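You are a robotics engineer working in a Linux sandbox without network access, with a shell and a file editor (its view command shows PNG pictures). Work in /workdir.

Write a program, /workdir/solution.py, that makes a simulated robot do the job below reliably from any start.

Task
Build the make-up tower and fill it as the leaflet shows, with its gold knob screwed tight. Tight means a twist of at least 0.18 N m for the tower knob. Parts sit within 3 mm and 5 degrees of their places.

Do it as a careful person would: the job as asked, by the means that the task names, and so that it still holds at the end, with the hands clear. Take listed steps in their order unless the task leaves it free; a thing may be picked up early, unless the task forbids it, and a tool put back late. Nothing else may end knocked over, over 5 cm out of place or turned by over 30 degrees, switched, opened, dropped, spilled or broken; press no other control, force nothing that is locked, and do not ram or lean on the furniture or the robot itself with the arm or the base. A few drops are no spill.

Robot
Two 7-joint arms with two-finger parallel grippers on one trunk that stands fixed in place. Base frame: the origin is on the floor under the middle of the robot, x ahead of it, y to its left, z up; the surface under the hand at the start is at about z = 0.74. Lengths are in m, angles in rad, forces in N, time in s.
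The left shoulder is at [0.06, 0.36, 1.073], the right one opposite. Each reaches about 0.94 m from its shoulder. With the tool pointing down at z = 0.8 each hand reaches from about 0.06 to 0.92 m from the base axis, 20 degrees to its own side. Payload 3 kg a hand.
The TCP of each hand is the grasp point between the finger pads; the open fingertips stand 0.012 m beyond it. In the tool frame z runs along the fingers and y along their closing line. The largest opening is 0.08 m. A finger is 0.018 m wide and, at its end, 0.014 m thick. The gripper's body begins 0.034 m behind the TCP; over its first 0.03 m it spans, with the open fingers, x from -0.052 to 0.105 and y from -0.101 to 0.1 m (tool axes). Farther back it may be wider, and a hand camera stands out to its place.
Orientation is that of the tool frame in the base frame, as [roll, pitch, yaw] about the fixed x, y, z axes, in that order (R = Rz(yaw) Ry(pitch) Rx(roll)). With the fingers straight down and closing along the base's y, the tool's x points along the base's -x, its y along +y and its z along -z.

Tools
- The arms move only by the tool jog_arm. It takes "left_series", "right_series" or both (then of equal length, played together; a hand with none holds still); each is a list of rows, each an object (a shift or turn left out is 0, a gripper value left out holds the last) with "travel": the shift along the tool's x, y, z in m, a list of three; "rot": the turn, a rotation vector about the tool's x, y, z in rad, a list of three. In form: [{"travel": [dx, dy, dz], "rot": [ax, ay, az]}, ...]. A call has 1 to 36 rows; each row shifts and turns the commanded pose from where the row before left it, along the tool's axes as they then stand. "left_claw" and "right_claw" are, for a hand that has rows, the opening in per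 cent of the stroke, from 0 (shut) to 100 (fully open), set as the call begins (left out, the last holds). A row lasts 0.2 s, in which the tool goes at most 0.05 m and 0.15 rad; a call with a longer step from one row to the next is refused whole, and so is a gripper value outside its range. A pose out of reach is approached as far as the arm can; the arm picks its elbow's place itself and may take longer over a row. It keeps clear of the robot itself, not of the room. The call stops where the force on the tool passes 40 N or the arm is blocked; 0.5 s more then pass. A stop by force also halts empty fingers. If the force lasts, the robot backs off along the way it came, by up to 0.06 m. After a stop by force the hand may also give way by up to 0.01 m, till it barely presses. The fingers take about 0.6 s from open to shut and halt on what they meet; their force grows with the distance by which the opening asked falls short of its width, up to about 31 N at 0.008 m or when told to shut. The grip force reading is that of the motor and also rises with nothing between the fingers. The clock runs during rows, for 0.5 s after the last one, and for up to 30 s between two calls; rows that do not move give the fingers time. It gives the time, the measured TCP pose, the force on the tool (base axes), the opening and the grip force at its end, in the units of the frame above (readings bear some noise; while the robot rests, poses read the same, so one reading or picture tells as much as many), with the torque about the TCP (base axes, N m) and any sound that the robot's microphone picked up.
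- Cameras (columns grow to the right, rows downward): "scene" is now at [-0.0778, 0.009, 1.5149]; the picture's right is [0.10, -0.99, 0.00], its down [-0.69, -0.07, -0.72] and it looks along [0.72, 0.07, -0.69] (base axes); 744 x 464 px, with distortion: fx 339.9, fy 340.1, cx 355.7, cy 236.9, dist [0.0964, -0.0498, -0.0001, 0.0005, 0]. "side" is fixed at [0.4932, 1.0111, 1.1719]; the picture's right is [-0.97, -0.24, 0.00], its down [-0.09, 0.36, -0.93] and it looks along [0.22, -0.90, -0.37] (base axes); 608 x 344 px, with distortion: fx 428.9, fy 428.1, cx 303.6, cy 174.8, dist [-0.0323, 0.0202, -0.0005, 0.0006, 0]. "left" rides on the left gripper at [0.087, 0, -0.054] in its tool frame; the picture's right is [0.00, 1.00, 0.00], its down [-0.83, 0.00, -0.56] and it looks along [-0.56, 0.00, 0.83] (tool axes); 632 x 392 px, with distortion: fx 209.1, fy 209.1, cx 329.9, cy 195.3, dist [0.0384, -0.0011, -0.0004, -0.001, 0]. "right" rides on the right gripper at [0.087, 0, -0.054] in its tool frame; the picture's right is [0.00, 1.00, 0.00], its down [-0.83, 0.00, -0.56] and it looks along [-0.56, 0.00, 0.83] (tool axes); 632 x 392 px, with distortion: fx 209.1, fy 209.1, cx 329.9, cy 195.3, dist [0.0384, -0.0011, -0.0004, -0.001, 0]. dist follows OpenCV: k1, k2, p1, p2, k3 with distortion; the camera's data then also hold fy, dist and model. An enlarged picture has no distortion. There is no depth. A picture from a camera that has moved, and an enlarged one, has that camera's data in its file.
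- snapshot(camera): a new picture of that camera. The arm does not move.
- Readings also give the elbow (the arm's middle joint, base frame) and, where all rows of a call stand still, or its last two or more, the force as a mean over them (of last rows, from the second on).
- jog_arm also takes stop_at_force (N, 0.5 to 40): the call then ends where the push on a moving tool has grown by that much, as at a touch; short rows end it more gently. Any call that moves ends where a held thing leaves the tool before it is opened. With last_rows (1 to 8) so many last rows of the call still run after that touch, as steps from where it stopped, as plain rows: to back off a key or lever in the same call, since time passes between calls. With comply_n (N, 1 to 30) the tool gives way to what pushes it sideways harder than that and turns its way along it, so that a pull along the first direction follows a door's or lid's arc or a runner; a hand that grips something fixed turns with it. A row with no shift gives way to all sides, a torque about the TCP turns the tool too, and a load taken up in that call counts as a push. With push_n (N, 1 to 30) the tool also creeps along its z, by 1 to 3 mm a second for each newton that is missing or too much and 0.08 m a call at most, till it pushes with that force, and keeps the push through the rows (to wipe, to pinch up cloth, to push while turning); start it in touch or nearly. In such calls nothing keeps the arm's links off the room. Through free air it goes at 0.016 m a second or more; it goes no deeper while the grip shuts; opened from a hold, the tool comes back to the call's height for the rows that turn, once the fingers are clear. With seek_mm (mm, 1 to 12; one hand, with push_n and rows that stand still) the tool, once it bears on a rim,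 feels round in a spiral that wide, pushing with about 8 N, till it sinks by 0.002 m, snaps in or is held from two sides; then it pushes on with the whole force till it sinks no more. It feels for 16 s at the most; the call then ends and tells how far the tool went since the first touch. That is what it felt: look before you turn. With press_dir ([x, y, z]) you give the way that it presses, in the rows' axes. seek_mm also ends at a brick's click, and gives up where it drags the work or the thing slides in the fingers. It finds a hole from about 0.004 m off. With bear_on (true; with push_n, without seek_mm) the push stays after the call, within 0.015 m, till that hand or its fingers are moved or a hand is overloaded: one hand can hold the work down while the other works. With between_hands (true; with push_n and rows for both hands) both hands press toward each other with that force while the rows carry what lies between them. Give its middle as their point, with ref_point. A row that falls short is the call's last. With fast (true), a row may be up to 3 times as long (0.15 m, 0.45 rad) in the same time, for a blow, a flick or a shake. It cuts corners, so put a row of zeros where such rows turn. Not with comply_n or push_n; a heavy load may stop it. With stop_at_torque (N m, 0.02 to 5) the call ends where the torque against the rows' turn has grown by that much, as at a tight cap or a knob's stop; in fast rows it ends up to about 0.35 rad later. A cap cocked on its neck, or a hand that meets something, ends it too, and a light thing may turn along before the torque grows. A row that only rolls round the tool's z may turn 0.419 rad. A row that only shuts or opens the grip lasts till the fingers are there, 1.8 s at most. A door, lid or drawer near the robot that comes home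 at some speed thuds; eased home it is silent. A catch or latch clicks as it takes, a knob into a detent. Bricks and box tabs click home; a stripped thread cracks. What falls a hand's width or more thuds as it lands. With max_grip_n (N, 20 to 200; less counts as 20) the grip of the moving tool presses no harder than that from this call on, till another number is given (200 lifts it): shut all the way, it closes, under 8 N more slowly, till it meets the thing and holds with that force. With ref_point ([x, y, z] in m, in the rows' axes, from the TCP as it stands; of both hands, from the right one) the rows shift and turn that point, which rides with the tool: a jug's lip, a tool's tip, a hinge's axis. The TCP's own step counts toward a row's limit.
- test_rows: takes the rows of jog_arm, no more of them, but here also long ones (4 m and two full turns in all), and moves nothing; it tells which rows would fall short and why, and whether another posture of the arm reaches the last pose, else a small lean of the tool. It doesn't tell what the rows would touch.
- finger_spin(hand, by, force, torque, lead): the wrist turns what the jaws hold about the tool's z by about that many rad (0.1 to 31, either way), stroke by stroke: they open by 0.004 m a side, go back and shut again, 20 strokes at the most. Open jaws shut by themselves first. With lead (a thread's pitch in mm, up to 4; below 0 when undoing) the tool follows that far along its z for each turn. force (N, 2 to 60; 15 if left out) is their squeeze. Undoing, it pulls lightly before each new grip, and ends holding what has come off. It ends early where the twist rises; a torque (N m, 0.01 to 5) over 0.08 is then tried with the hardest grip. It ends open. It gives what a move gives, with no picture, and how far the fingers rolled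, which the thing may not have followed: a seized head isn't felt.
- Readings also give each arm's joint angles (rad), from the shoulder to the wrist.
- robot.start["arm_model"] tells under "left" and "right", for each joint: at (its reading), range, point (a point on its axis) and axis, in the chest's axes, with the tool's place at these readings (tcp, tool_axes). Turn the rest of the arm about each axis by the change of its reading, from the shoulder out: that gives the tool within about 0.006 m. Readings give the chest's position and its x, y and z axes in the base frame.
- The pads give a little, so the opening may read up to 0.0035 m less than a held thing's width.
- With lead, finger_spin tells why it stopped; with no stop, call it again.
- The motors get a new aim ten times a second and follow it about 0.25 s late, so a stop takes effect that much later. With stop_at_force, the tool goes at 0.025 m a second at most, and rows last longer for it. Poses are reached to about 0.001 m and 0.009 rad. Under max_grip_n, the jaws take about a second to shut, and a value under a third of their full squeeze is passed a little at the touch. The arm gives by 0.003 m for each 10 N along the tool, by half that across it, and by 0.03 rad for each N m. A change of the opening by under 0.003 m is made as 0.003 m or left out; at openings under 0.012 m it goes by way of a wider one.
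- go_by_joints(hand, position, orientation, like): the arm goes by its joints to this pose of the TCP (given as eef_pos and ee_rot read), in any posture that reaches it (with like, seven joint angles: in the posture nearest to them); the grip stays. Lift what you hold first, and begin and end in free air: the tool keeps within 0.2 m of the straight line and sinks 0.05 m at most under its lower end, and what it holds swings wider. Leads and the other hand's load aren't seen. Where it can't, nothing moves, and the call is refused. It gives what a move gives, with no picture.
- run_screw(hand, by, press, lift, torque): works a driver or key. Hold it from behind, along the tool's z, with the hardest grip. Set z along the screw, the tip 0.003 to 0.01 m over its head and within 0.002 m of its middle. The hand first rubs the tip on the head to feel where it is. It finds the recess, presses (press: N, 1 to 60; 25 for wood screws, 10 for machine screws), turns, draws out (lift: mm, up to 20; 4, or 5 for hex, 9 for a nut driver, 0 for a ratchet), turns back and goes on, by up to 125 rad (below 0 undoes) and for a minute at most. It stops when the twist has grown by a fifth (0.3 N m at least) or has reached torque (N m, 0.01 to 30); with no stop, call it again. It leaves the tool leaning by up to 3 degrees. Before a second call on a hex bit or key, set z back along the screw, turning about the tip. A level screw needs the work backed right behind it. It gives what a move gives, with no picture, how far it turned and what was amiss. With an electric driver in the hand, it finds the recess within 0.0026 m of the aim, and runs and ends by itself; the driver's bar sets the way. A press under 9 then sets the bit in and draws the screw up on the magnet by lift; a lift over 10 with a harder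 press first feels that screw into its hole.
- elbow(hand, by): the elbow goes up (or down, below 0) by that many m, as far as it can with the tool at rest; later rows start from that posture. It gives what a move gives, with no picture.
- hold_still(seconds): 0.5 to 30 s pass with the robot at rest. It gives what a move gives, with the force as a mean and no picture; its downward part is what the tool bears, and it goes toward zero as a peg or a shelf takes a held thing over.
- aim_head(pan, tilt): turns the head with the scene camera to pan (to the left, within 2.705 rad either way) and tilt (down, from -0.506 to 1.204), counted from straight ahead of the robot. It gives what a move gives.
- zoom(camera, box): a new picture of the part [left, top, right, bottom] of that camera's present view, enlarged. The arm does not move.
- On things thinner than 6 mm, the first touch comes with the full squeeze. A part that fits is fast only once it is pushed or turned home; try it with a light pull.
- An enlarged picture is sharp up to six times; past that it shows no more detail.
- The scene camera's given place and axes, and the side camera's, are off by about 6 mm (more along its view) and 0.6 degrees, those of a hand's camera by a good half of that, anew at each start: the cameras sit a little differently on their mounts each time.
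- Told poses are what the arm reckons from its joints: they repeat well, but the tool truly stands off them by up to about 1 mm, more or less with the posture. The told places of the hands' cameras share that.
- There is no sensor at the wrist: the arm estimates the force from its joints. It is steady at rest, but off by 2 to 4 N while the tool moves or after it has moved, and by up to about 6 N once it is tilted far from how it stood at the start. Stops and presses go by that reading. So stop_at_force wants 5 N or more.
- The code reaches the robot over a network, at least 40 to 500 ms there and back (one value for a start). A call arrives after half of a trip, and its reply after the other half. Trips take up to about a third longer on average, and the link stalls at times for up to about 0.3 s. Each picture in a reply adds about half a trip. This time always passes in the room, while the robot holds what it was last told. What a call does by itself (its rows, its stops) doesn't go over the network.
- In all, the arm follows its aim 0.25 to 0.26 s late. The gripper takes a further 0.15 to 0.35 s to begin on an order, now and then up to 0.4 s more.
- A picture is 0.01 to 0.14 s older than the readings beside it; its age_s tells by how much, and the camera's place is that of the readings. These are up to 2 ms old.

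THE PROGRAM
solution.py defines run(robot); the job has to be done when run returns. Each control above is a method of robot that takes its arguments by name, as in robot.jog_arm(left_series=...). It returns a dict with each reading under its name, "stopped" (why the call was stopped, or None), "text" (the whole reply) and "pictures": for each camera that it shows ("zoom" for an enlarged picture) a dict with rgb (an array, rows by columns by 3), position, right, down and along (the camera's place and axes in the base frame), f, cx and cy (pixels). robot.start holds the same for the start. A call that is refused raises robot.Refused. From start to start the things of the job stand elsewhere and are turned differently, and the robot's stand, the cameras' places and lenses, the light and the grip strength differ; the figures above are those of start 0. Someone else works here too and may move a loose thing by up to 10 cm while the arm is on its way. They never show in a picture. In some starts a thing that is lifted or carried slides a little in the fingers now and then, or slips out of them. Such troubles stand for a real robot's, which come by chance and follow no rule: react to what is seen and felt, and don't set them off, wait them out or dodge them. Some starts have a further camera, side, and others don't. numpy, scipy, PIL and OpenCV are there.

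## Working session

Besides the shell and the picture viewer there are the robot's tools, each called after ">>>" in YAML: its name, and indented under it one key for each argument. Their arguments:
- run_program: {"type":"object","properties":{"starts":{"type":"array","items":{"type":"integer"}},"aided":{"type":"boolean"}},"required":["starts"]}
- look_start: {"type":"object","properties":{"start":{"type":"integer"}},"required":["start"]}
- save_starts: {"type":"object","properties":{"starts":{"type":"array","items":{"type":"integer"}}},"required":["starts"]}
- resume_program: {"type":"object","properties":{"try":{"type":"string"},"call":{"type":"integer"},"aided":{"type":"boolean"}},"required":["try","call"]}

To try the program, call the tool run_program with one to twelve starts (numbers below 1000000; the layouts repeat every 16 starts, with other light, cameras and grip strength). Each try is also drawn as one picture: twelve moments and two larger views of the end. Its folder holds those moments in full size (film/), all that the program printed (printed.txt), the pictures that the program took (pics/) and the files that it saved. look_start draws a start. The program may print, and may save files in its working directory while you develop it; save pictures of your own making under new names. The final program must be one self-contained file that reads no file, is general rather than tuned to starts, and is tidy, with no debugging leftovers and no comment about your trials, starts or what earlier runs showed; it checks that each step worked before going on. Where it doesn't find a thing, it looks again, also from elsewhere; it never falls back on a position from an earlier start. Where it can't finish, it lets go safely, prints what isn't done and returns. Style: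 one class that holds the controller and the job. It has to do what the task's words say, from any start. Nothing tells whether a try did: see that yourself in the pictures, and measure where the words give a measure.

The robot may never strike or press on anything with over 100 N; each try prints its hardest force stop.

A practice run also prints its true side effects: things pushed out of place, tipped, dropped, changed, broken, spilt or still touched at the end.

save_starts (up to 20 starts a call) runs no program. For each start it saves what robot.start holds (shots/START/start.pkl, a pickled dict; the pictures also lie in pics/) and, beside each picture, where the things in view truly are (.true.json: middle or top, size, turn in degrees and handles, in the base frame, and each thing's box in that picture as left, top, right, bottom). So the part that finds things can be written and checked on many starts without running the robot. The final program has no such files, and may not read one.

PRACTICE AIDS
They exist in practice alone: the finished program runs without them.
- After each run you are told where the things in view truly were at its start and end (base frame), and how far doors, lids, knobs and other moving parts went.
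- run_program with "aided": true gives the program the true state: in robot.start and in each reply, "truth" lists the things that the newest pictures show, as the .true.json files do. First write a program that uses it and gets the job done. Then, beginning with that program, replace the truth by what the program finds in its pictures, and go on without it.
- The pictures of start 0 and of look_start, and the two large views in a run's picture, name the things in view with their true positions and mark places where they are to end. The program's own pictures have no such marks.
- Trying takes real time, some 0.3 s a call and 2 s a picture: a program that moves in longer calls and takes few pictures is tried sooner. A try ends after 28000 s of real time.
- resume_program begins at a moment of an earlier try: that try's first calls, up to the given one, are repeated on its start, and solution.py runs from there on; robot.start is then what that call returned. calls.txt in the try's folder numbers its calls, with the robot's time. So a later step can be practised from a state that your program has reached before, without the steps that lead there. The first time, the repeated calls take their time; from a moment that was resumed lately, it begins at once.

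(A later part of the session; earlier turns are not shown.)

```bash
cd /workdir && cat src/c_room.py
```

```text
# ------------------------------------------------------------------ room for the hands

FINGERS_DOWN = np.diag([-1.0, 1.0, -1.0])
FOREIGN_HEIGHT = 300.0
ROW_SHIFT, CARRYING_SHIFT, ROW_TURN = 45.0, 12.0, 0.135
USUAL_ROOM, TIGHT_ROOM = 2.5, 0.8
LEAST_SPARE_REACH, LEAST_BEND = 8.0, -0.15
UPPER_ARM, FOREARM, FOREARM_KINK = 326.6, 392.8, 0.21


def tool_axes(yaw, tilt=0.0):
    """Fingers down and closing along the level direction yaw + 90 degrees, then tilted about that."""
    return about_z(yaw) @ rotation_of([0, -tilt, 0]) @ FINGERS_DOWN


def wrist_of(hand, tool):
    """The wrist's middle, and the direction from there out to the tool's axis."""
    on_axis = tool[:3, 3] - 207 * tool[:3, 2]
    outward = on_axis - hand.shoulder
    outward = outward - (outward @ tool[:3, 2]) * tool[:3, 2]
    outward /= np.linalg.norm(outward)
    return on_axis - 88 * outward, outward


def spare_reach(hand, tool):
    return 717 - np.linalg.norm(wrist_of(hand, tool)[0] - hand.shoulder)


def within_reach(hand, tool):
    """The pose, drawn in toward the shoulder as far as it takes to reach it."""
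    inward = (hand.shoulder - tool[:3, 3]) * [1, 1, 0]
    for _ in range(3):
        tool = shifted(tool, inward / np.linalg.norm(inward) * max(0, LEAST_SPARE_REACH - spare_reach(hand, tool)))
    return tool


def wrist_roll(hand, tool):
    """The last joint's angle from the middle of its range, anticlockwise as seen from above."""
    outward = wrist_of(hand, tool)[1] @ tool[:3, :3]
    return wrap(np.arctan2(-outward[1], -outward[0]) + hand.side * QUARTER / 2)


def wrist_bend(hand, tool):
    """The sine of the angle by which the tool is bent down from the forearm while the elbow is up.
    Below 0 the arm has to swing its elbow aside or to turn its wrist over."""
    x, y, z = wrist_of(hand, tool)[0] - hand.shoulder
    span = np.linalg.norm([x, y, z])
    slope = np.arcsin(-z / span) + np.arccos(min(1, (span ** 2 + FOREARM ** 2 - UPPER_ARM ** 2) / (2 * FOREARM * span))) + FOREARM_KINK
    return -tool[:3, 2] @ [*polar(np.sin(slope), np.arctan2(y, x)), np.cos(slope)]


def wound_heading(hand, tool):
    """The tool's heading, counted on so that the wrist's stop never lies between two such headings."""
    x, y, _ = tool[:3, 3] - hand.shoulder
    near = np.arctan2(y, x) + wrist_roll(hand, tool) - hand.side * QUARTER / 2
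    return near + wrap(heading(tool) - near)


def between(hand, start, goal, shares):
    """Poses on the straight way from one tool pose to another."""
    first, last = wound_heading(hand, start), wound_heading(hand, goal)
    upright = about_z(-first) @ start[:3, :3]
    tipping = vector_of(upright.T @ about_z(-last) @ goal[:3, :3])
    return [pose_of(start[:3, 3] + share * (goal[:3, 3] - start[:3, 3]),
                    about_z(first + share * (last - first)) @ upright @ rotation_of(share * tipping)) for share in shares]


def rows_needed(hand, start, goal, row_shift=ROW_SHIFT):
    first, last = wound_heading(hand, start), wound_heading(hand, goal)
    tipping = np.linalg.norm(vector_of(start[:3, :3].T @ about_z(first - last) @ goal[:3, :3]))
    return max(distance(start, goal) / row_shift, (abs(last - first) + tipping) / ROW_TURN)


def paced(hand, way, row_shift=ROW_SHIFT):
    """The poses, a row apart, in which the tool follows a way with a gentle start and stop."""
    marks = np.cumsum([0] + [rows_needed(hand, *leg, row_shift) + 1e-9 for leg in zip(way, way[1:])])
    count = 1 if marks[-1] < 0.4 else int(np.ceil(marks[-1])) + 2
    speeds = np.minimum(1, np.minimum(1 + np.arange(count), count - np.arange(count)) / 2.5)
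    places = np.interp(np.cumsum(speeds) / speeds.sum() * marks[-1], marks, np.arange(len(way)))
    legs = np.minimum(places.astype(int), len(way) - 2)
    return [between(hand, way[leg], way[leg + 1], [place - leg])[0] for place, leg in zip(places, legs)]


def box_points(xs, ys, zs, step):
    axes = [np.linspace(low, high, 1 + int(np.ceil(abs(high - low) / step))) for low, high in (xs, ys, zs)]
    points = lattice(*axes)
    return points[((points == points.min(0)) | (points == points.max(0))).any(1)]


def hand_points(gap, step=5.0, stroke=0.0):
    """Points on the outside of a hand with its camera, in the tool frame, and of what its fingers sweep in a stroke."""
    fingers = [box_points((-width, width), (side * (gap - stroke) / 2, side * (gap / 2 + depth)), zs, step)
               for side in (-1, 1) for width, depth, zs in ((9, 14, (-8, 12)), (10.5, 21, (-20, -8)), (10.5, 27, (-34, -20)))]
    body = [box_points(*box, 2 * step) for box in (
        ((-22, 22), (-102, 102), (-48, -34)), ((-30, 30), (-106, 106), (-100, -48)), ((-53, -22), (-45, 45), (-70, -44)),
        ((45, 70), (-30, 30), (-70, -43)), ((70, 106), (-30, 30), (-90, -49)))]
    flange = box_points((-45, 45), (-45, 45), (-190, -110), 5 * step)
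    return np.vstack([*fingers, *body, flange])


def arm_points(hand, tool, points):
    """A hand's points in the base frame, with the underside of its wrist."""
    wrist = wrist_of(hand, tool)[0]
    return np.vstack([apply(tool, points), wrist + lattice((-50, 0, 50), (-50, 0, 50), [-65])])


def uprights(things):
    """The things as upright walls: rows of the two ends on the table, the half thickness and the top."""
    rows = []
    for thing in things:
        for solid in thing.model.solids:
            top = apply(thing.pose, corners(solid))[:, 2].max()
            if solid.round and solid.hole > 50:
                rim = apply(thing.pose, np.c_[polar((solid.radius + solid.hole) / 2, np.linspace(0, TURN, 21)), np.full(21, solid.z1)])
                rows += [[*first[:2], *second[:2], 3.5, max(first[2], second[2])] for first, second in zip(rim, rim[1:])]
            elif solid.round:
                ends = apply(thing.pose, np.array([[*solid.at, solid.z0], [*solid.at, solid.z1]]))
                rows.append([*ends[0, :2], *ends[1, :2], solid.radius, top])
            else:
                middle = apply(thing.pose, solid.axes @ (solid.low + solid.high) / 2)[:2]
                halves = (thing.pose[:3, :3] @ solid.axes * (solid.high - solid.low) / 2).T[:, :2]
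                longest, across, _ = sorted(halves, key=np.linalg.norm, reverse=True)
                strips = cell_centres(-1, 1, 10 / max(np.linalg.norm(across), 5))
                for centre in middle + strips[:, None] * across:
                    rows.append([*(centre - longest), *(centre + longest), np.linalg.norm(across) / len(strips), top])
    return np.array(rows).reshape(-1, 6)


def foreign_uprights(cells):
    """The outline of whatever else stands on the table, as tall posts."""
    outlines = cv2.findContours(cells.astype(np.uint8), cv2.RETR_EXTERNAL, cv2.CHAIN_APPROX_NONE)[0]
    spots = [MAP_CELLS.reshape(*MAP_SHAPE, 3)[row, column, :2] for outline in outlines for column, row in outline[::3, 0]]
    return np.array([[*spot, *spot, 10, TABLE_Z + FOREIGN_HEIGHT] for spot in spots]).reshape(-1, 6)


def beyond_table_ends(table):
    """The cells to the left and right of the table, where a wall or furniture may stand."""
    near = cv2.dilate(table.astype(np.uint8), np.ones((21, 21), np.uint8)).astype(bool)
    return ~near & (np.abs(MAP_CELLS[:, 1]) > 600).reshape(MAP_SHAPE)


def sideways_gaps(points, walls):
    """The level distance from each point to each wall."""
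    span = walls[:, 2:4] - walls[:, :2]
    x, y = points[:, :1] - walls[:, 0], points[:, 1:2] - walls[:, 1]
    along = np.clip((x * span[:, 0] + y * span[:, 1]) / ((span ** 2).sum(1) + 1e-9), 0, 1)
    return np.hypot(x - along * span[:, 0], y - along * span[:, 1]) - walls[:, 4]


def walls_near(points, walls, margin):
    middle = (points.min(0) + points.max(0))[None] / 2
    return walls[sideways_gaps(middle, walls)[0] < np.linalg.norm((points - middle)[:, :2], axis=1).max() + margin]


def clearance(points, walls, most=15.0):
    """How far the points are from the walls, here and all the way straight up."""
    walls = walls_near(points, walls[walls[:, 5] > points[:, 2].min() - most], most)
    if not len(walls):
        return most
    points = points[points[:, 2] < walls[:, 5].max() + most]
    beside, above = sideways_gaps(points, walls), points[:, 2:] - walls[:, 5]
    return np.where((beside > 0) & (above > 0), np.hypot(beside, above), np.maximum(beside, above)).min(initial=most)


def lift_needed(points, walls, floor, margin=14.0):
    """How far the points must rise to pass over the walls and to stay above the floor."""
    walls = walls_near(points, walls, margin)
    rise = (walls[:, 5] + margin - points[:, 2:])[sideways_gaps(points, walls) < margin]
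    return rise.max(initial=floor - points[:, 2].min())


def awkwardness(hand, tool, points, walls, least_room=USUAL_ROOM):
    """What a pose costs a hand in room, reach, roll and bend; infinite where it cannot be taken."""
    spare = min(spare_reach(hand, tool), spare_reach(hand, shifted(tool, UP * max(30, 900 - tool[2, 3]))))
    if spare < LEAST_SPARE_REACH:
        return np.inf
    roll, bend = abs(wrist_roll(hand, tool)), wrist_bend(hand, tool)
    if roll > 2.6 or bend < LEAST_BEND:
        return np.inf
    points = arm_points(hand, tool, points)
    behind_fingers = (points - tool[:3, 3]) @ tool[:3, 2] < -30
    room = min(clearance(points, walls), points[behind_fingers, 2].min() - TABLE_Z)
    if room < least_room or points[:, 2].min() < TABLE_Z - 1:
        return np.inf
    return (15 - room) / 4 + max(0, 40 - spare) / 15 + 0.15 * roll ** 2 + 10 * max(0, 0.2 - bend)


def arch_over(heights):
    """The lowest curve without dips that passes over evenly spaced heights."""
    arch = np.array(heights, float)
    for first in range(len(arch)):
        for last in range(first + 2, len(arch)):
            arch[first:last + 1] = np.maximum(arch[first:last + 1], np.linspace(heights[first], heights[last], last - first + 1))
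    return arch


def way_over(hand, goal, points, walls, floor):
    """Tool poses from above the hand's aim to above the goal that keep in reach and the points over the walls."""
    way = between(hand, hand.aim, goal, np.linspace(0, 1, 2 + int(2 * rows_needed(hand, hand.aim, goal))))
    for _ in range(4):
        heights = [pose[2, 3] + max(0, lift_needed(arm_points(hand, pose, points), walls, floor)) for pose in way]
        way = [shifted(pose, UP * (height - pose[2, 3])) for pose, height in zip(way, arch_over(heights))]
        if all(spare_reach(hand, pose) > LEAST_SPARE_REACH - 4 for pose in way[1:]):
            break
        way[1:] = [within_reach(hand, pose) for pose in way[1:]]
    return way


# ------------------------------------------------------------------ the leaflet

def step_of(kind, parent, places, depth, hover=None, beyond=4.0, proud=2.0):
    """Parts of this kind go to the places on the parent and slide home by depth. They are lined up at the
    height hover and pushed toward a point beyond their place, and may then stand proud of it by so much."""
    return Record(kind=kind, parent=parent, places=places, depth=depth, hover=hover or depth + 3, beyond=beyond, proud=proud)


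STEPS = [
    step_of('pot', 'base', [pose_of((*at, 12)) for at in RINGS], 7),
    step_of('divider', 'base', [pose_of((*polar(65.9, turn), 12), about_z(turn)) for turn in AXES], 10.3, hover=21),
    step_of('column', 'base', [pose_of((0, 0, 12))], 22),
    step_of('large tier', 'base', [pose_of((0, 0, 82))], 18),
    step_of('bottle', 'large tier', [pose_of((*at, 5.3)) for at in RINGS], 10.5, beyond=1.5),
    step_of('small tier', 'large tier', [pose_of((0, 0, 62))], 42),
    step_of('knob', 'large tier', [pose_of((0, 0, 92))], 11, beyond=1, proud=13),
    step_of('lipstick', 'small tier', [pose_of((*at, 5)) for at in CUPS], 11, beyond=1.5),
]
COUNTS = {'base': 1, 'large tier': 1, 'small tier': 1, 'rack': 1, 'divider': 4, 'column': 1, 'pot': 4,
          'lipstick': 4, 'bottle': 4, 'knob': 1}


def hold_of(height, width, flat=None, at=(0, 0), squeeze=200):
    """Where a part is gripped: how high on it, the width and place of what the fingers close on,
    the axis across its faces if that is flat, and the hardest squeeze that it bears, in N."""
    opening = max(width + 9, 16)
    return Record(height=height, width=width, flat=flat, at=at, squeeze=squeeze, opening=opening,
                  points=hand_points(opening, stroke=(opening - width) * (width > 44)))


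# Holds of standing parts; the height is that of the fingertips.
HOLDS = {'base': hold_of(21.8, 16, 'y'), 'pot': hold_of(20, 43, squeeze=20), 'divider': hold_of(24, 4, 'y'),
         'column': hold_of(49, 32), 'large tier': hold_of(65, 16, 'y'), 'bottle': hold_of(38.5, 16, squeeze=28),
         'small tier': hold_of(16.8, 30), 'knob': hold_of(3, 29), 'lipstick': hold_of(47.5, 20, squeeze=28)}
# Holds by which a part that stands too far away, or too close to another, is fetched to a better place.
FETCHING_HOLDS = {'small tier': hold_of(6.5, 26, at=CUPS[0]), 'large tier': hold_of(7.5, 33.4, at=RINGS[0]), 'divider': hold_of(14, 70, 'x')}
# Holds of fallen parts; the height is that at which the pads touch.
FALLEN_HOLDS = {
    'base': [hold_of(29, 16, axis) for axis in 'xy'],
    'pot': [hold_of(height, 43, squeeze=20) for height in (10, 20, 32)] + [hold_of(20, 40, 'z', squeeze=20)],
    'divider': [*[hold_of(height, 70, 'x') for height in (8, 14, 20, 26, 32)], hold_of(10, 4, 'y'), hold_of(35, 4, 'y'), hold_of(22.7, 45.4, 'z')],
    'column': [hold_of(height, 32) for height in (15, 35, 58)],
    'large tier': [hold_of(77, 16, axis) for axis in 'xy'],
    'bottle': [hold_of(height, width, squeeze=28) for height, width in ((10, 27), (22, 27), (32, 27), (48, 16))] + [hold_of(27, 54, 'z', squeeze=28)],
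    'small tier': [hold_of(25, 30)],
    'knob': [hold_of(height, 29) for height in (5, 10, 15)] + [hold_of(11, 22, 'z')],
    'lipstick': [hold_of(height, 20, squeeze=28) for height in (12, 34, 54)] + [hold_of(34, 68, 'z', squeeze=28)],
}
# The hold by which a fallen part is dragged nearer: wide open, and then shut on whatever lies between the fingers.
PINCH = hold_of(0, 71, squeeze=20)
LYING_COST, DRAGGING_COST = 25, 60
TILTS = [0, 0.2, -0.2, 0.4, -0.4, 0.6, -0.6, 0.8, -0.8, 1.0, -1.0]

# How far a fit may shift and turn a part, in mm and rad.
STANDING = (6, 6, 0.3, 0.001, 0.001, 0.15)
STANDING_HIGH = (6, 6, 0.5, 0.002, 0.002, 0.1)
STANDING_STILL = (1, 1, 0.2, 0.001, 0.001, 0.01)
TWISTED = (3, 3, 0.5, 0.003, 0.003, 0.05)
SEATED = (1, 1, 0.5, 0.01, 0.01, 0.05)
IN_SLOT = (1.5, 1, 0.5, 0.01, 0.005, 0.02)
HELD = (0.1, 0.1, 2, 0.003, 0.03, 0.02)


def make_thing(kind, pose):
    return Record(kind=kind, model=MODELS[kind], pose=pose, parent=None)


def on_table(pose):
    """A pose stood upright on the table."""
    return pose_of((*pose[:2, 3], TABLE_Z), about_z(heading(pose)))


def settled(pose):
    """A pose, stood upright on the table if it nearly does so."""
    return on_table(pose) if lean(pose) < 0.1 and pose[2, 3] < TABLE_Z + 4 else pose


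def stances_of(shape):
    """The upright poses at the table's origin in which a part is looked for."""
    lopsided = shape.period > QUARTER or shape is MODELS['small tier']
    return [pose_of(UP * TABLE_Z, about_z(turn)) for turn in (cell_centres(0, shape.period, 0.3) if lopsided else [0])]


def has_fallen(thing):
    return lean(thing.pose) > (0.3 if thing.kind == 'divider' else 0.1)


def centre_of(thing):
    return apply(thing.pose, thing.model.centre)


def stands_in(thing, slot):
    return thing.kind == 'divider' and not has_fallen(thing) and distance(thing.pose, slot) < 8


def shows_turn(thing):
    """Whether a turn about the vertical changes how a thing looks."""
    return thing.model.period > 0 or np.sin(lean(thing.pose)) > 0.3


def shows_edge_only(thing, hold):
    """Whether the camera of a hand that takes this hold sees a thing edge on."""
    return thing.kind == 'divider' and hold.flat == 'y'


def sits_at(thing, place):
    """Whether a part is where it belongs, and upright and turned as it should be."""
    turn = wrap(heading(thing.pose) - heading(place), thing.model.period) if thing.model.period else 0
    return distance(thing.pose, place) < 3 and lean(thing.pose) < 0.07 and abs(turn) < 0.085


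def grips_of(shape, hold, tilt):
    """The different tool poses, in the part's frame, in which the fingers can close on a hold with this tilt."""
    height = hold.height + 12 * np.cos(tilt) + 9 * abs(np.sin(tilt))
    span = 0.1 if hold.flat or not shape.period else TURN if any(hold.at) else shape.period
    grips = [pose_of((*hold.at, height), tool_axes(yaw + QUARTER * (hold.flat == 'x'), tilt)) for yaw in np.arange(0, span - 0.01, TURN / 24)]
    walls, points = uprights([Record(model=shape, pose=np.eye(4))]), hand_points(hold.opening)
    return [grip for grip in grips if clearance(apply(grip, points), walls) > 0.3]


def centred(hold, grip):
    """A part's pose in the tool frame once the fingers have closed on it and lined it up."""
    at, closing = np.array([*hold.at, hold.height]), grip[1, :3]
    lined_up = np.round(closing) if hold.flat else closing * [1, 1, 0]
    rotation = grip[:3, :3] @ rotation_of(np.cross(lined_up, closing))
    return pose_of(apply(grip, at) * [1, 0, 1] - rotation @ at, rotation)


def turns_of(shape):
    """The turns about its own axis after which a part fits its place again."""
    return [pose_of(rotation=about_z(turn)) for turn in np.arange(0, TURN - 0.01, shape.period or TURN / 24)]


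def standing_options(thing, goals, fetching):
    """The ways to take a standing part to one of the goals. Each has a cost, a hold, a grip, and the
    part's alike poses to choose from where it is taken and where it is put."""
    turns = turns_of(thing.model)
    takes, puts = [thing.pose @ turn for turn in turns], [goal @ turn for goal in goals for turn in turns]
    holds = [(HOLDS[thing.kind], 0)] + [(hold, 6) for kind, hold in FETCHING_HOLDS.items() if fetching and kind == thing.kind]
    return [Record(cost=cost + 8 * abs(tilt), hold=hold, grip=grip, takes=takes, puts=puts)
            for (hold, cost), tilt in product(holds, TILTS if fetching or thing.kind != 'knob' else [0])
            for grip in grips_of(thing.model, hold, tilt)]


def closing_lines(thing, hold):
    """The nearly level directions along which the fingers can close on a hold of a fallen part."""
    axis = thing.pose[:3, 'xyz'.index(hold.flat or 'z')]
    if hold.flat:
        lines = [axis, -axis]
    else:
        across = np.cross(axis, UP + [1e-6, 0, 0])
        lines = [rotation_of(turn * axis) @ across / np.linalg.norm(across) for turn in np.arange(0, TURN, TURN / 12)]
    return [closing for closing in lines if abs(closing[2]) < (0.6 if hold.flat else 0.3)]


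def opening_needed(shape, grip):
    """How far the fingers must open to pass a part in this grip; infinite where the hand would meet it."""
    x, y, z = apply(inverse(grip), np.vstack([shape.hull, shape.skin[:, :3]])).T
    return 2 * np.abs(y[(np.abs(x) < 10) & (z < 13)]).max(initial=0) if z.min() > -31 else np.inf


def fallen_grips(thing, hold):
    """Tool poses in the frame of a fallen part, each with a cost. The part may lie off the pads'
    middle, toward their lowest corner, so that the fingers keep above what it lies on."""
    for closing, tilt in product(closing_lines(thing, hold), np.arange(-1.1, 1.11, 0.1)):
        yaw, roll = np.arctan2(-closing[0], closing[1]), np.arcsin(closing[2])
        axes = about_z(yaw) @ rotation_of([roll, 0, 0]) @ tool_axes(0, tilt)
        corner = np.array([9 * np.clip(3 * tilt, -1, 1), 0, 12])
        for share in (0, 0.3, 0.55, 0.87) if hold.flat else (0, 0.3, 0.55):
            grip = inverse(thing.pose) @ pose_of(apply(thing.pose, UP * hold.height) - axes @ (share * corner), axes)
            if opening_needed(thing.model, grip) < hold.width + 2:
                yield 2 * share + 4 * tilt ** 2 + 15 * roll ** 2 + abs(hold.height - thing.model.centre[2]) / 60, grip


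def settings_down(thing, hold, grip, spots):
    """The ways to set a part down on one of the spots with this grip, as a cost and the part's poses: upright;
    or leaning, if it is squat enough to settle; or else lying, its top not away from the robot, to be stood up later."""
    leans = [(0, 0)] + [(side * 0.3, 3) for side in (-1, 1) if thing.kind in ('pot', 'knob')]
    if thing.model.radius < 40 and hold.flat != 'y':
        leans += [(side * (QUARTER + off), LYING_COST + 5 * abs(off)) for side in (-1, 1) for off in (0, -0.3, 0.3)]
    upright, face_up = (np.arctan2(-grip[axis, 0], -grip[axis, 2]) for axis in (2, 1))
    tilts = [(wrap(upright + angle), cost) for angle, cost in leans]
    if hold.flat == 'z':
        tilts = [(wrap(face_up, np.pi) if thing.kind == 'divider' else 0, LYING_COST + 3)]
    for tilt, cost in tilts:
        rotation = tool_axes(0, tilt) @ grip[:3, :3].T
        stance = pose_of((*-(rotation @ thing.model.centre)[:2], -(thing.model.hull @ rotation[2]).min()), rotation)
        if abs(tilt) < 1.15 and apply(stance @ grip, hold.points)[:, 2].min() > 0:
            stances = [pose_of(rotation=about_z(turn)) @ stance for turn in np.arange(0, TURN, TURN / 16)]
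            yield cost + 4 * tilt ** 2, [spot @ stance for spot in spots for stance in stances if cost < LYING_COST or stance[0, 2] < 0.2]


def righting_trouble(hand, shape, pose, points, walls):
    """What it will cost a hand to get at a part from its top, if that is put down lying."""
    if lean(pose) < 1:
        return 0
    tool = pose_of(apply(pose, shape.centre) + 15 * UP, tool_axes(np.arctan2(-pose[1, 2], -pose[0, 2]), 0.5))
    return min(10, awkwardness(hand, tool, points, walls))


def dragging_options(thing):
    """The ways to pinch a part that lies on the table, however askew or near its end, and to drag it nearer."""
    shape, puts = thing.model, [shifted(thing.pose, [*-polar(70, turn), 0]) for turn in (0, -0.5, 0.5)]
    for height, yaw, tilt in product(np.linspace(5, shape.height - 5, 7), np.arange(0, TURN, TURN / 24), np.arange(-0.9, 0.91, 0.15)):
        axes = tool_axes(yaw, tilt)
        x, y, z = apply(thing.pose, UP * height) - 4 * axes[:, 2]
        grip = inverse(thing.pose) @ pose_of((x, y, max(z, TABLE_Z + 2 + 12 * np.cos(tilt) + 9 * abs(np.sin(tilt)))), axes)
        opening = opening_needed(shape, grip)
        if 0 < opening < PINCH.width - 4:
            yield Record(cost=DRAGGING_COST + opening / 10 + abs(height - shape.centre[2]) / 20, hold=PINCH, grip=grip,
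                         takes=[thing.pose], puts=puts)


def fallen_options(thing, spots):
    """The ways to take a fallen part and set it down on one of the spots, or to drag it in from afar, the cheapest first."""
    options = [Record(cost=cost + extra, hold=hold, grip=grip, takes=[thing.pose], puts=puts)
               for hold in FALLEN_HOLDS[thing.kind] for cost, grip in fallen_grips(thing, hold)
               for extra, puts in settings_down(thing, hold, grip, spots)]
    if centre_of(thing)[0] > 760 and apply(thing.pose, thing.model.hull)[:, 2].min() < TABLE_Z + 4:
        options += dragging_options(thing)
    return sorted(options, key=lambda option: option.cost)
```

```bash
cd /workdir && cat src/b_vision.py
```

```text
# ------------------------------------------------------------------ pictures

def make_view(picture, hand):
    """A picture of a hand's camera, with the tool's pose and opening at that moment."""
    return Record(hand=hand, tool=hand.tool, gap=hand.gap, paints=None,
                  image=cv2.GaussianBlur(picture['rgb'].astype(np.float32), (0, 0), 0.8),
                  focal=picture['f'], centre=np.array([picture['cx'], picture['cy']]) - 0.5)


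def camera_of(view):
    return view.tool @ view.hand.mount


def project(view, points):
    """Pixels and depths of points; those behind the camera land far outside the picture."""
    seen = apply(inverse(camera_of(view)), points)
    depth = np.maximum(seen[..., 2], 1e-3)
    return seen[..., :2] / depth[..., None] * view.focal + view.centre, depth


def inside(view, pixels, border=0):
    rows, columns = view.image.shape[:2]
    return ((pixels >= border) & (pixels <= [columns - 1 - border, rows - 1 - border])).all(-1)


def lookup(view, table, pixels, layers=Ellipsis):
    """The entries of a per-pixel table at the pixels, which are kept within the picture."""
    rows, columns = view.image.shape[:2]
    index = np.clip(pixels + 0.5, 0, [columns - 1, rows - 1]).astype(int)
    return table[index[..., 1], index[..., 0], layers]


def paints_of(view):
    """For each pixel and paint: 1 where the colour is that paint's, down to -1 where it is not."""
    if view.paints is None:
        red, green, blue = np.moveaxis(np.log((view.image + 6) / (view.hand.table_colour + 6)), -1, 0)
        features = (red + green + blue) / 3, red - green, green - blue
        layers = []
        for ranges in PAINTS.values():
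            miss = sum((np.clip(value, *span) - value) ** 2 / scale ** 2
                       for value, span, scale in zip(features, ranges, (0.2, 0.05, 0.05)))
            layers.append(2 * np.exp(-miss) - 1)
        view.paints = np.stack(layers, -1).astype(np.float32)
    return view.paints


def coverage(view, solid, pose, grow):
    """The box of the picture round a solid, and in it 2 within grow (mm) of its outline and else 1 where it is."""
    pixels, depth = project(view, apply(pose, corners(solid)))
    margin = int(grow * view.focal / depth.mean()) if depth.min() > 5 else -np.inf
    low, high = np.clip([pixels.min(0) - margin - 1, pixels.max(0) + margin + 2], 0, view.image.shape[1::-1]).astype(int)
    cover = np.zeros(np.maximum(high - low, 0)[::-1], np.uint8)
    if cover.size:
        outlines = [cv2.convexHull(np.float32(pixels - low))]
        if solid.round and solid.hole:
            rims = project(view, apply(pose, corners(drum(solid.hole, solid.z0, solid.z1, None, solid.at))))[0] - low
            outlines.append(cv2.intersectConvexConvex(*[cv2.convexHull(np.float32(rim)) for rim in np.split(rims, 2)])[1])
        for outline, filling in zip(outlines, (1, 0)):
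            if outline is not None:
                cv2.fillConvexPoly(cover, np.int32(outline + 0.5), filling)
                cv2.polylines(cover, [np.int32(outline + 0.5)], True, 2, 1 + 2 * margin)
    return np.s_[low[1]:high[1], low[0]:high[0]], cover


def hand_mask(view):
    """The pixels that the camera's own hand covers."""
    mask = np.zeros(view.image.shape[:2], bool)
    for solid in hand_solids(view.gap):
        box, cover = coverage(view, solid, view.tool, 1.5)
        mask[box] |= cover > 0
    return mask


def own_hand(view):
    return hand_solids(view.gap), view.tool


def body_of(thing):
    return thing.model.solids, thing.pose


def unhidden(view, points, bodies):
    """Which points none of the bodies hides from the view."""
    seen, eye = np.ones(len(points), bool), camera_of(view)[:3, 3]
    for solids, pose in bodies:
        back = inverse(pose)
        seen[seen] = ~blocked(solids, apply(back, points[seen]), apply(back, eye))
    return seen


def visible(view, points, bodies):
    """Which points lie in the picture and are hidden neither by the bodies nor by the hand."""
    seen = inside(view, project(view, points)[0], 4)
    seen[seen] = unhidden(view, points[seen], [own_hand(view), *bodies])
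    return seen


def in_front(view, shape, pose, others):
    """The bodies of those other things that may hide some of a part from this view."""
    eye = camera_of(view)[:3, 3]

    def cone(model_, pose_):
        ray = apply(pose_, UP * model_.height / 2) - eye
        length = np.linalg.norm(ray)
        return ray / length, np.arcsin(min(1, np.hypot(model_.radius, model_.height / 2) / length))

    ray, spread = cone(shape, pose)
    cones = [cone(other.model, other.pose) for other in others]
    return [body_of(other) for other, (other_ray, other_spread) in zip(others, cones)
            if np.arccos(np.clip(ray @ other_ray, -1, 1)) < spread + other_spread]


# ------------------------------------------------------------------ fitting a model's edges

def grazing_points(centre, radius, eye):
    """Where the eye's rays touch a circle."""
    toward = eye - centre
    spread = np.arccos(min(1, radius / max(np.hypot(*toward), 1e-6)))
    return centre + polar(radius, np.arctan2(toward[1], toward[0]) + np.array([-spread, spread]))


def edge_samples(view, shape, pose, others):
    """The points, tangents and signs of a part's edges that the view shows."""
    eye = apply(inverse(pose), camera_of(view)[:3, 3])
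    rows = [shape.edges]
    for solid in shape.solids:
        if solid.outline:
            rows += [line((x, y, solid.z0), (x, y, solid.z1), count=3 + int((solid.z1 - solid.z0) / 5))
                     for x, y in grazing_points(solid.at, solid.radius, eye[:2])]
    for *centre, radius in shape.shoulders:
        rows += [line((x, -1.5, z), (x, 1.5, z)) for x, z in grazing_points(np.array(centre), radius, eye[::2])]
    rows = np.vstack(rows)
    points = apply(pose, rows[:, :3])
    seen = visible(view, points, [(shape.solids, pose), *in_front(view, shape, pose, others)])
    return points[seen], rows[seen, 3:6] @ pose[:3, :3].T, rows[seen, 6]


def edges_in_picture(view, points, tangents):
    """The pixels of edge samples, their normals in the picture and the pixels to a millimetre there."""
    pixels, depth = project(view, points)
    along = project(view, points + 0.1 * tangents)[0] - pixels
    normals = along[:, ::-1] * [1, -1] / (np.linalg.norm(along, axis=1, keepdims=True) + 1e-9)
    return pixels, normals, view.focal / np.median(depth)


def edge_slopes(view, pixels, normals, signs, reach):
    """The picture's slope along each sample's normal, in half pixels out to reach on both sides."""
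    steps = np.arange(-round(reach) - 1.5, round(reach) + 1.51, 0.5)
    across = normals[:, None] * steps[None, :, None]
    profile = 0
    for aside in (-1.5, 0, 1.5):
        at = ((pixels + aside * normals[:, ::-1] * [-1, 1])[:, None] + across).astype(np.float32)
        profile = profile + cv2.remap(view.image, at, None, cv2.INTER_CUBIC, borderMode=cv2.BORDER_REPLICATE) / 3
    change = profile[:, 2:] - profile[:, :-2]
    return steps[1:-1], np.linalg.norm(change, axis=2) * (change.sum(2) * signs[:, None] >= 0)


def common_shift(view, pixels, normals, signs, reach):
    """The shift in the picture, up to reach pixels, that lays most of the samples onto edges."""
    steps, slope = edge_slopes(view, pixels, normals, signs, reach)
    spacing = max(1.0, reach / 12)
    merit = cv2.blur(np.sqrt(np.minimum(slope, 40)).astype(np.float32), (1 + 2 * int(spacing), 1))
    axis = np.arange(-int(reach / spacing), int(reach / spacing) + 1) * spacing
    shifts = lattice(axis, axis)
    shifts = shifts[np.linalg.norm(shifts, axis=1) <= reach]
    index = np.round(2 * (shifts @ normals.T - steps[0])).astype(int)
    return shifts[merit[np.arange(len(pixels)), index].sum(1).argmax()]


def nearest_edges(view, pixels, normals, signs, reach):
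    """For each sample, the offset along its normal to the likeliest edge, and that edge's contrast."""
    steps, slope = edge_slopes(view, pixels, normals, signs, reach)
    before, middle, after, steps = slope[:, :-2], slope[:, 1:-1], slope[:, 2:], steps[1:-1]
    peaks = (middle >= after) & (middle > before) & (middle > 3)
    merit = peaks * np.sqrt(middle) * np.exp(-0.5 * (steps / (0.6 * reach)) ** 2)
    best = np.arange(len(pixels)), merit.argmax(1)
    bend = np.minimum(before[best] - 2 * middle[best] + after[best], -1e-6)
    return steps[best[1]] + 0.25 * np.clip((before[best] - after[best]) / bend, -1, 1), middle[best] * peaks[best]


def edge_equations(view, points, tangents, signs, reach):
    """Matches edge samples within reach (mm). Gives how each match's offset (pixels) changes with a
    shift of its point, the offsets, their weights and whether each sample lies on an edge."""
    pixels, normals, scale = edges_in_picture(view, points, tangents)
    shift = common_shift(view, pixels, normals, signs, min(reach * scale, 90)) if reach > 2 else np.zeros(2)
    play = np.clip(min(reach, 2) * scale, 2, 20)
    own, contrast = nearest_edges(view, pixels + shift, normals, signs, play)
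    offsets = own + normals @ shift
    in_camera = np.c_[normals * view.focal, -((pixels - view.centre) * normals).sum(1)] / project(view, points)[1][:, None]
    weights = 4 * np.minimum(contrast / 15, 1) / (1 + (own / (0.3 * play)) ** 2)
    on_edge = (contrast > 0) & (np.abs(offsets) < max(1.0, 0.35 * scale))
    return in_camera @ camera_of(view)[:3, :3].T, offsets, weights, on_edge


def twist_rows(gradients, points, pose):
    """How the offsets change with a shift and a turn of the points, in the axes of the pose."""
    return np.hstack([gradients @ pose[:3, :3], np.cross(points - pose[:3, 3], gradients) @ pose[:3, :3]])


def twisted(pose, twist):
    return pose @ pose_of(twist[:3], rotation_of(twist[3:]))


def fit_edges(shape, pose, views, others, freedom, reaches=(3, 2, 1.2, 0.7, 0.5), frame=None):
    """Moves a model onto the edges in the views. freedom is the expected spread of the shift and the
    turn in the axes of frame (the base's, at the part). Gives the pose, the share of the visible
    edge samples that lie on edges, and their number."""
    frame = pose_of(pose[:3, 3]) if frame is None else frame
    relative, twist = inverse(frame) @ pose, np.zeros(6)
    stiffness = 1 / (np.array(freedom, float) + 1e-6) ** 2
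    on_edge = []
    for reach in reaches:
        matrix, vector, on_edge = np.diag(stiffness), -stiffness * twist, []
        for view in views:
            points, tangents, signs = edge_samples(view, shape, pose, others)
            if len(points) > 3:
                gradients, offsets, weights, hits = edge_equations(view, points, tangents, signs, reach)
                rows = twist_rows(gradients, points, twisted(frame, twist))
                matrix, vector = matrix + rows.T @ (rows * weights[:, None]), vector + rows.T @ (weights * offsets)
                on_edge += list(hits)
        twist = twist + np.linalg.solve(matrix, vector)
        pose = twisted(frame, twist) @ relative
    return Record(pose=pose, support=np.mean(on_edge) if on_edge else 0.0, count=len(on_edge))


def best_supported(fits):
    return max(fits, key=lambda fit: fit.support)


def finger_edges(view):
    """The outline of the two dark pads, but for their gripping sides."""
    rows = []
    for side in (-1, 1):
        inner, outer = side * (view.gap / 2 + 1), side * (view.gap / 2 + 9.5)
        rows += [line((8.8, inner, 9.4), (8.8, outer - side, 9.4), sign=side, count=8),
                 line((8.8, outer, 9.4), (8.8, outer, -5.7), sign=side, count=12),
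                 line((-8.8, outer - 2 * side, -5.55), (-8.8, inner, -5.55), sign=side, count=6)]
    rows = np.vstack(rows)
    return apply(view.tool, rows[:, :3]), rows[:, 3:6] @ view.tool[:3, :3].T, rows[:, 6]


def fit_mount(hand, mount, finger_views, views, shape, pose):
    """Finds how a hand's camera sits, beginning at this mount, from the pads and from one part seen from
    several sides; the arm's own small error is left free for each side. Gives the mount, the part's
    pose and the least share of edge samples that lie on edges in a view."""
    spread = [5, 5, 5, 0.008, 0.008, 0.008, 10, 10, 2, 0.001, 0.001, 0.1] + [0.25] * 3 * len(views)
    stiffness, state = 1 / np.array(spread) ** 2, np.zeros(len(spread))
    hand.mount, error = mount, inverse(hand.told_mount) @ mount
    state[:6] = *error[:3, 3], *vector_of(error[:3, :3])
    for reach in (10, 6, 3, 2, 1.2, 0.7, 0.5, 0.5):
        matrix, vector, support = np.diag(stiffness), -stiffness * state, []
        for i, view in enumerate([*views, *finger_views]):
            own = slice(12 + 3 * i, 15 + 3 * i)
            part = shifted(twisted(pose, state[6:12]), state[own]) if i < len(views) else None
            points, tangents, signs = finger_edges(view) if part is None else edge_samples(view, shape, part, [])
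            if len(points) < 4:
                continue
            gradients, offsets, weights, hits = edge_equations(view, points, tangents, signs, reach)
            rows = np.zeros((len(points), len(state)))
            rows[:, :6] = -twist_rows(gradients, points, camera_of(view))
            if part is not None:
                rows[:, 6:12], rows[:, own] = twist_rows(gradients, points, part), gradients
            matrix, vector = matrix + rows.T @ (rows * weights[:, None]), vector + rows.T @ (weights * offsets)
            support.append(hits.mean())
        state = state + np.linalg.solve(matrix, vector)
        hand.mount = twisted(hand.told_mount, state[:6])
    return Record(mount=hand.mount, pose=twisted(pose, state[6:12]), support=min(support))


def rough_mount(hand, finger_views):
    """Shifts hand.mount so that it lays the pads' outlines best onto the views."""
    samples = [finger_edges(view) for view in finger_views]

    def merit(shift):
        hand.mount, total = hand.told_mount @ pose_of(shift), 0
        for view, (points, tangents, signs) in zip(finger_views, samples):
            pixels, normals, scale = edges_in_picture(view, points, tangents)
            total += np.sqrt(edge_slopes(view, pixels, normals, signs, scale)[1].max(1)).sum()
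        return total

    sideways, along = np.arange(-10, 10.1, 2), np.arange(-18, 18.1, 3)
    hand.mount = hand.told_mount @ pose_of(max(lattice(sideways, sideways, along), key=merit))


# ------------------------------------------------------------------ finding parts by their colours

def table_colour(views):
    """The colour that most of the work area has in these views."""
    spots = lattice(np.arange(560, 950, 10.0), np.arange(-500, 500, 10.0), [TABLE_Z])
    colours = np.vstack([lookup(view, view.image, project(view, spots[visible(view, spots, [])])[0]) for view in views])
    tints = np.diff(np.log(colours + 6), axis=1)
    common = np.median(tints, axis=0)
    for width in (0.08, 0.05, 0.03):
        alike = np.linalg.norm(tints - common, axis=1) < width
        common = tints[alike].mean(0)
    return colours[alike].mean(0)


def skin_samples(view, shape, pose, others=()):
    """The visible points of a part's surface, their paints and the area that each shows to the view."""
    points, normals = apply(pose, shape.skin[:, :3]), shape.skin[:, 3:6] @ pose[:3, :3].T
    rays = camera_of(view)[:3, 3] - points
    areas = shape.skin[:, 6] * (normals * rays).sum(1) / np.linalg.norm(rays, axis=1)
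    seen = areas > 0.2 * shape.skin[:, 6]
    bodies = [(shape.solids, pose), *in_front(view, shape, pose, others)]
    seen[seen] = unhidden(view, (points + 0.3 * normals)[seen], bodies)
    return points[seen], shape.skin[seen, 7].astype(int), areas[seen]


def explained(view, things):
    """A mask of the pixels that the hand covers or that may well show one of the things. It holds
    the height below which something more may be hidden there, and 0 at all other pixels."""
    tops, expected = np.zeros(view.image.shape[:2], np.float32), np.zeros(view.image.shape[:2], np.uint16)
    solids = [(apply(thing.pose, corners(solid))[:, 2], solid, thing.pose) for thing in things for solid in thing.model.solids]
    for heights, solid, pose in sorted(solids, key=lambda entry: entry[0].max()):
        box, cover = coverage(view, solid, pose, 1.5)
        expected[box][(cover == 1) & (tops[box] < heights.min() + 1)] = 0
        expected[box][cover > 0] |= 1 << PAINT_INDEX[solid.paint] | 1 << PAINT_INDEX[IN_SHADE.get(solid.paint, solid.paint)]
        tops[box][cover > 0] = heights.max()
    covered = tops > 0
    colours, is_own = paints_of(view)[covered], (expected[covered][:, None] >> np.arange(len(PAINTS), dtype=np.uint16)) & 1
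    own, foreign = (np.where(is_own == wanted, colours, -1)[:, PAINT_INDEX['table'] + 1:].max(1) for wanted in (1, 0))
    tops[covered] = np.where(foreign > np.maximum(0.3, own + 0.3), 0, np.where(own > 0.5, tops[covered], np.inf))
    return np.where(hand_mask(view), np.inf, tops)


def matches_at(view, mask, points, table, layers=Ellipsis):
    """A table's colour matches at the points, and which of them tell something: a masked pixel
    only speaks against a point, and only if that is too high to be hidden."""
    pixels = project(view, points)[0]
    matches, cover = lookup(view, table, pixels, layers), lookup(view, mask, pixels)
    return matches, inside(view, pixels) & ((cover == 0) | (matches < 0) & (points[..., 2] > cover + 1))


def colour_scores(shape, pose, shifts, views, masks, doubt=0.3, spot=None):
    """How well a part's colours, and those of the table round it, match at each shift of the pose.
    doubt counts as so many more views that tell nothing either way. With a spot, a view counts
    by how much larger the part looks than it would there."""
    middle = shifts.mean(0)
    pose, shifts = shifted(pose, middle), shifts - middle
    outward = np.c_[polar(1, cell_centres(0, TURN, TURN / 20)), np.zeros(20)]
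    hull = apply(pose, shape.hull)
    halo = hull[(hull @ outward.T).argmax(0)] + 7 * outward
    halo[:, 2] = TABLE_Z
    total, evidence = np.zeros(len(shifts)), np.full(len(shifts), doubt)
    for view, mask in zip(views, masks):
        points, paints, areas = skin_samples(view, shape, pose)
        if not len(points):
            continue
        weights = areas / np.sqrt(np.bincount(paints, areas)[paints])
        weights /= weights.sum()
        ring = halo[unhidden(view, halo, [(shape.solids, pose)]) & (hull[:, 2].min() < TABLE_Z + 3)]
        points, paints = np.vstack([points, ring]), np.r_[paints, np.full(len(ring), PAINT_INDEX['table'])]
        weights = np.r_[weights, np.full(len(ring), 0.02)]
        matches, telling = matches_at(view, mask, points + shifts[:, None], paints_of(view), paints)
        weights *= areas.sum() / shape.mean_area / weights.sum()
        if spot is not None:
            eye = camera_of(view)[:3, 3]
            telling = telling * np.sum((spot - eye) ** 2) / np.sum((points + shifts[:, None] - eye) ** 2, -1)
        total, evidence = total + (telling * matches) @ weights, evidence + telling @ weights
    return total / evidence


def colour_votes(shape, points, views, masks, white=1.0):
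    """How many of the views show one of a part's paints at each point, less those that show
    something else. white is the most that a white pixel counts."""
    most = np.where(np.equal(shape.paints, PAINT_INDEX['white']), np.float32(white), np.float32(1))
    return sum(np.prod(matches_at(view, mask, points, np.minimum(paints_of(view)[..., shape.paints], most).max(-1)), 0)
               for view, mask in zip(views, masks))


def best_apart(points, scores, apart, most):
    """The indices of the points with the highest scores that lie well apart."""
    scores, best = np.array(scores, float), []
    while len(best) < most and np.isfinite(scores).any():
        best.append(scores.argmax())
        scores[np.linalg.norm(points - points[best[-1]], axis=1) < apart] = -np.inf
    return best


def likely_places(shape, stances, area, views, masks, most):
    """Poses where a standing part may be, the likeliest first. stances are its poses at the origin."""
    step = 8.0 if shape.radius > 60 else 4.0
    spots = lattice(*[np.arange(low, high, step) for low, high in area], [0.0])
    seeds = spots[colour_votes(shape, spots + apply(stances[0], shape.centre), views, masks) > 0.3]
    blocks = np.unique(seeds // 100, axis=0, return_inverse=True)[1].ravel()
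    poses, scores = [], []
    for stance, block in product(stances, np.unique(blocks)):
        shifts = seeds[blocks == block]
        for score, shift in zip(colour_scores(shape, stance, shifts, views, masks), shifts):
            if score > 0.05:
                poses.append(shifted(stance, shift))
                scores.append(score)
    return [poses[i] for i in best_apart(np.array([pose[:3, 3] for pose in poses]), scores, 16, most)]


def likely_spots(shape, points, odds, views, masks, most):
    """Those of the points, each with its odds, round which the views show the most of a part's
    paints. White, which is all over the room, counts neither way."""
    votes = colour_votes(shape, points, views, masks, white=0)
    points, weights = points[votes > 1], (odds * votes ** 2)[votes > 1]
    clusters = cKDTree(points).query_ball_point(points, 20) if len(points) else []
    scores = [weights[cluster].sum() for cluster in clusters]
    return [np.average(points[clusters[i]], 0, weights[clusters[i]]) for i in best_apart(points, scores, 60, most)]


ON_TABLE = (6, 6, 0.2, 0.001, 0.001, 0.15)


def turned_starts(shape, pose):
    """The poses from which to fit a standing part whose turn about the vertical is known roughly or not at all."""
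    span = {0: 0, QUARTER: QUARTER}.get(shape.period, 0.4)
    return [pose @ pose_of(rotation=about_z(turn)) for turn in cell_centres(-span / 2, span / 2, 5.5 / shape.radius)]


def fit_any_turn(shape, pose, views, others):
    rough = best_supported(fit_edges(shape, start, views, others, ON_TABLE, (8, 2, 1.2)) for start in turned_starts(shape, pose))
    return fit_edges(shape, rough.pose, views, others, ON_TABLE)


def colour_score(shape, pose, views, masks):
    return colour_scores(shape, pose, np.zeros((1, 3)), views, masks)[0]


def colour_match(thing, views, others):
    """From 1, where the views show a thing's colours at its pose, over 0, where it is hidden, down to -1."""
    total, evidence = 0, 0.06 * thing.model.skin[:, 6].sum()
    for view in views:
        points, paints, areas = skin_samples(view, thing.model, thing.pose, others)
        pixels = project(view, points)[0]
        areas = areas * (inside(view, pixels) & ~lookup(view, hand_mask(view), pixels))
        total, evidence = total + areas @ lookup(view, paints_of(view), pixels, paints), evidence + areas.sum()
    return total / evidence


def attitudes_of(shape, step=0.4):
    """Rotations, about a step apart, that cover the ways in which a part can lie. Wide parts stay upright."""
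    leans = np.linspace(0, np.pi, 1 + 2 * round(QUARTER / step))
    spins = cell_centres(0, shape.period, step if shape.period > QUARTER else QUARTER / 2)
    return [about_z(yaw) @ rotation_of([0, angle, 0]) @ about_z(spin) for angle in (leans if shape.radius < 40 else leans[:2])
            for yaw in cell_centres(0, TURN, step / max(np.sin(angle), 1e-6)) for spin in spins]


def occupancy(things, spot, reach, step=2.5):
    """A function that tells which points near a spot lie inside the things."""
    axis = np.arange(-reach, reach + 1, step)
    points = spot + lattice(axis, axis, axis)
    full = np.zeros(len(points), bool)
    for thing in things:
        own = apply(inverse(thing.pose), points)
        near = ((own > thing.model.hull.min(0)) & (own < thing.model.hull.max(0))).all(1)
        full[near] |= blocked(thing.model.solids, own[near], own[near] + 0.01, skin=0.5)
    return lambda at: full[np.clip((at - spot + reach) / step + 0.5, 0, len(axis) - 1).astype(int) @ [len(axis) ** 2, len(axis), 1]]


def fit_freely(shape, poses, views, others, colour=lambda pose: 0):
    """The best of the fits that begin at the poses, and then at poses a hop away from the best so far.
    colour gives what the colours say for a pose."""
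    def fit_from(pose):
        freedom = (4, 4, 4, 0.1, 0.1, 0.2 * (shape.period > 0))
        fit = fit_edges(shape, pose, views, others, freedom, (3, 2, 2, 1.2, 0.7, 0.5), pose @ middle)
        fit.colour = colour(fit.pose)
        fit.merit = fit.colour + fit.support
        return fit

    middle = pose_of(UP * shape.height / 2)
    hops = [twisted(middle, sign * twist) @ inverse(middle) for sign in (-1, 1) for twist in np.diag([6, 6, 6, 0.2, 0.2, 0.2])]
    hops.append(pose_of(UP * shape.height, np.diag([1, -1, -1])))
    best = max(map(fit_from, poses), key=lambda fit: fit.merit)
    for _ in range(4):
        DEV.tries.append(f'{best.pose[:3, 3].round()} {best.pose[:3, 2].round(2)} {best.colour:.2f} {best.support:.2f}')  #DEV
        fit = max((fit_from(best.pose @ hop) for hop in hops), key=lambda fit: fit.merit)
        if fit.merit < best.merit + 0.03:
            break
        best = fit
    return best


def fit_any_attitude(shape, guess, views, others):
    """Fits a part that lies in any way near a guess at its pose: first, ever more finely, so that
    it covers the most of its colours without entering the other things, then by its edges."""
    def scores_at(pose, shifts, doubt):
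        entering = occupied(apply(pose, shape.skin[::2, :3]) + shifts[:, None]).mean(1)
        return colour_scores(shape, pose, shifts, views, masks, doubt, spot) - 6 * entering / (len(views) + doubt)

    def best_shift(centre, rotation, reach, count):
        pose = pose_of(centre - rotation @ shape.centre, rotation)
        shifts = lattice(*[np.linspace(-reach, reach, count)] * 3)
        shifts[:, 2] = np.maximum(shifts[:, 2], TABLE_Z - apply(pose, shape.hull)[:, 2].min())
        scores = scores_at(pose, shifts, 30)
        shift = shifts[scores.argmax()]
        return Record(score=scores.max(), pose=shifted(pose, shift), centre=centre + shift)

    def refined(start):
        for angle, axis in product((0.2, 0.1, 0.1, 0.05), np.eye(3)):
            start = max((best_shift(start.centre, rotation_of(turn * axis) @ start.pose[:3, :3], 20 * angle, 3)
                         for turn in (0, -angle, angle)), key=lambda option: option.score)
        return start

    spot, masks = apply(guess, shape.centre), [explained(view, others) for view in views]
    occupied = occupancy(others, spot, shape.radius + 70)
    starts = sorted((best_shift(spot, rotation, 21, 7) for rotation in attitudes_of(shape)), key=lambda start: -start.score)
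    poses = [guess, *[refined(start).pose for start in starts[:10]]]
    return fit_freely(shape, poses, views, others, lambda pose: scores_at(pose, np.zeros((1, 3)), 1.0)[0])


def is_convincing(fit):
    return fit.colour > 0.1 and fit.support > 0.4 and fit.colour + fit.support > 0.9


# ------------------------------------------------------------------ the table as a map

MAP_AREA = ((450, 1150), (-800, 850))
MAP_STEP = 5.0
MAP_SHAPE = tuple(int((high - low) / MAP_STEP) for low, high in MAP_AREA)
MAP_CELLS = lattice(*[cell_centres(low, high, MAP_STEP) for low, high in MAP_AREA], [TABLE_Z])


def strange_cells(view, things):
    """For each cell of the map: whether the view shows bare table there, and whether it shows
    something that is none of the things."""
    pixels = project(view, MAP_CELLS)[0]
    telling = inside(view, pixels, 2) & (lookup(view, explained(view, things), pixels) == 0)
    bare = lookup(view, paints_of(view), pixels, PAINT_INDEX['table']) > -0.5
    return (telling & bare).reshape(MAP_SHAPE), (telling & ~bare).reshape(MAP_SHAPE)


def opened(cells, size):
    return cv2.morphologyEx(cells.astype(np.uint8), cv2.MORPH_OPEN, np.ones((size, size), np.uint8)).astype(bool)


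def map_table(views, things):
    """Gives the cells that are table, and those of them on which something foreign stands."""
    bare, strange = np.any([strange_cells(view, things) for view in views], axis=0)
    _, labels, stats, _ = cv2.connectedComponentsWithStats(opened(bare, 3).astype(np.uint8))
    largest = labels == 1 + stats[1:, cv2.CC_STAT_AREA].argmax()
    top = np.zeros(MAP_SHAPE, np.uint8)
    cv2.fillConvexPoly(top, cv2.convexHull(cv2.findNonZero(largest.astype(np.uint8))), 1)
    known = np.zeros(len(MAP_CELLS), bool)
    for thing in things:
        known |= np.linalg.norm((MAP_CELLS - centre_of(thing))[:, :2], axis=1) < thing.model.radius + 20
    return top.astype(bool), opened(top.astype(bool) & strange & ~bare & ~known.reshape(MAP_SHAPE), 4)
```

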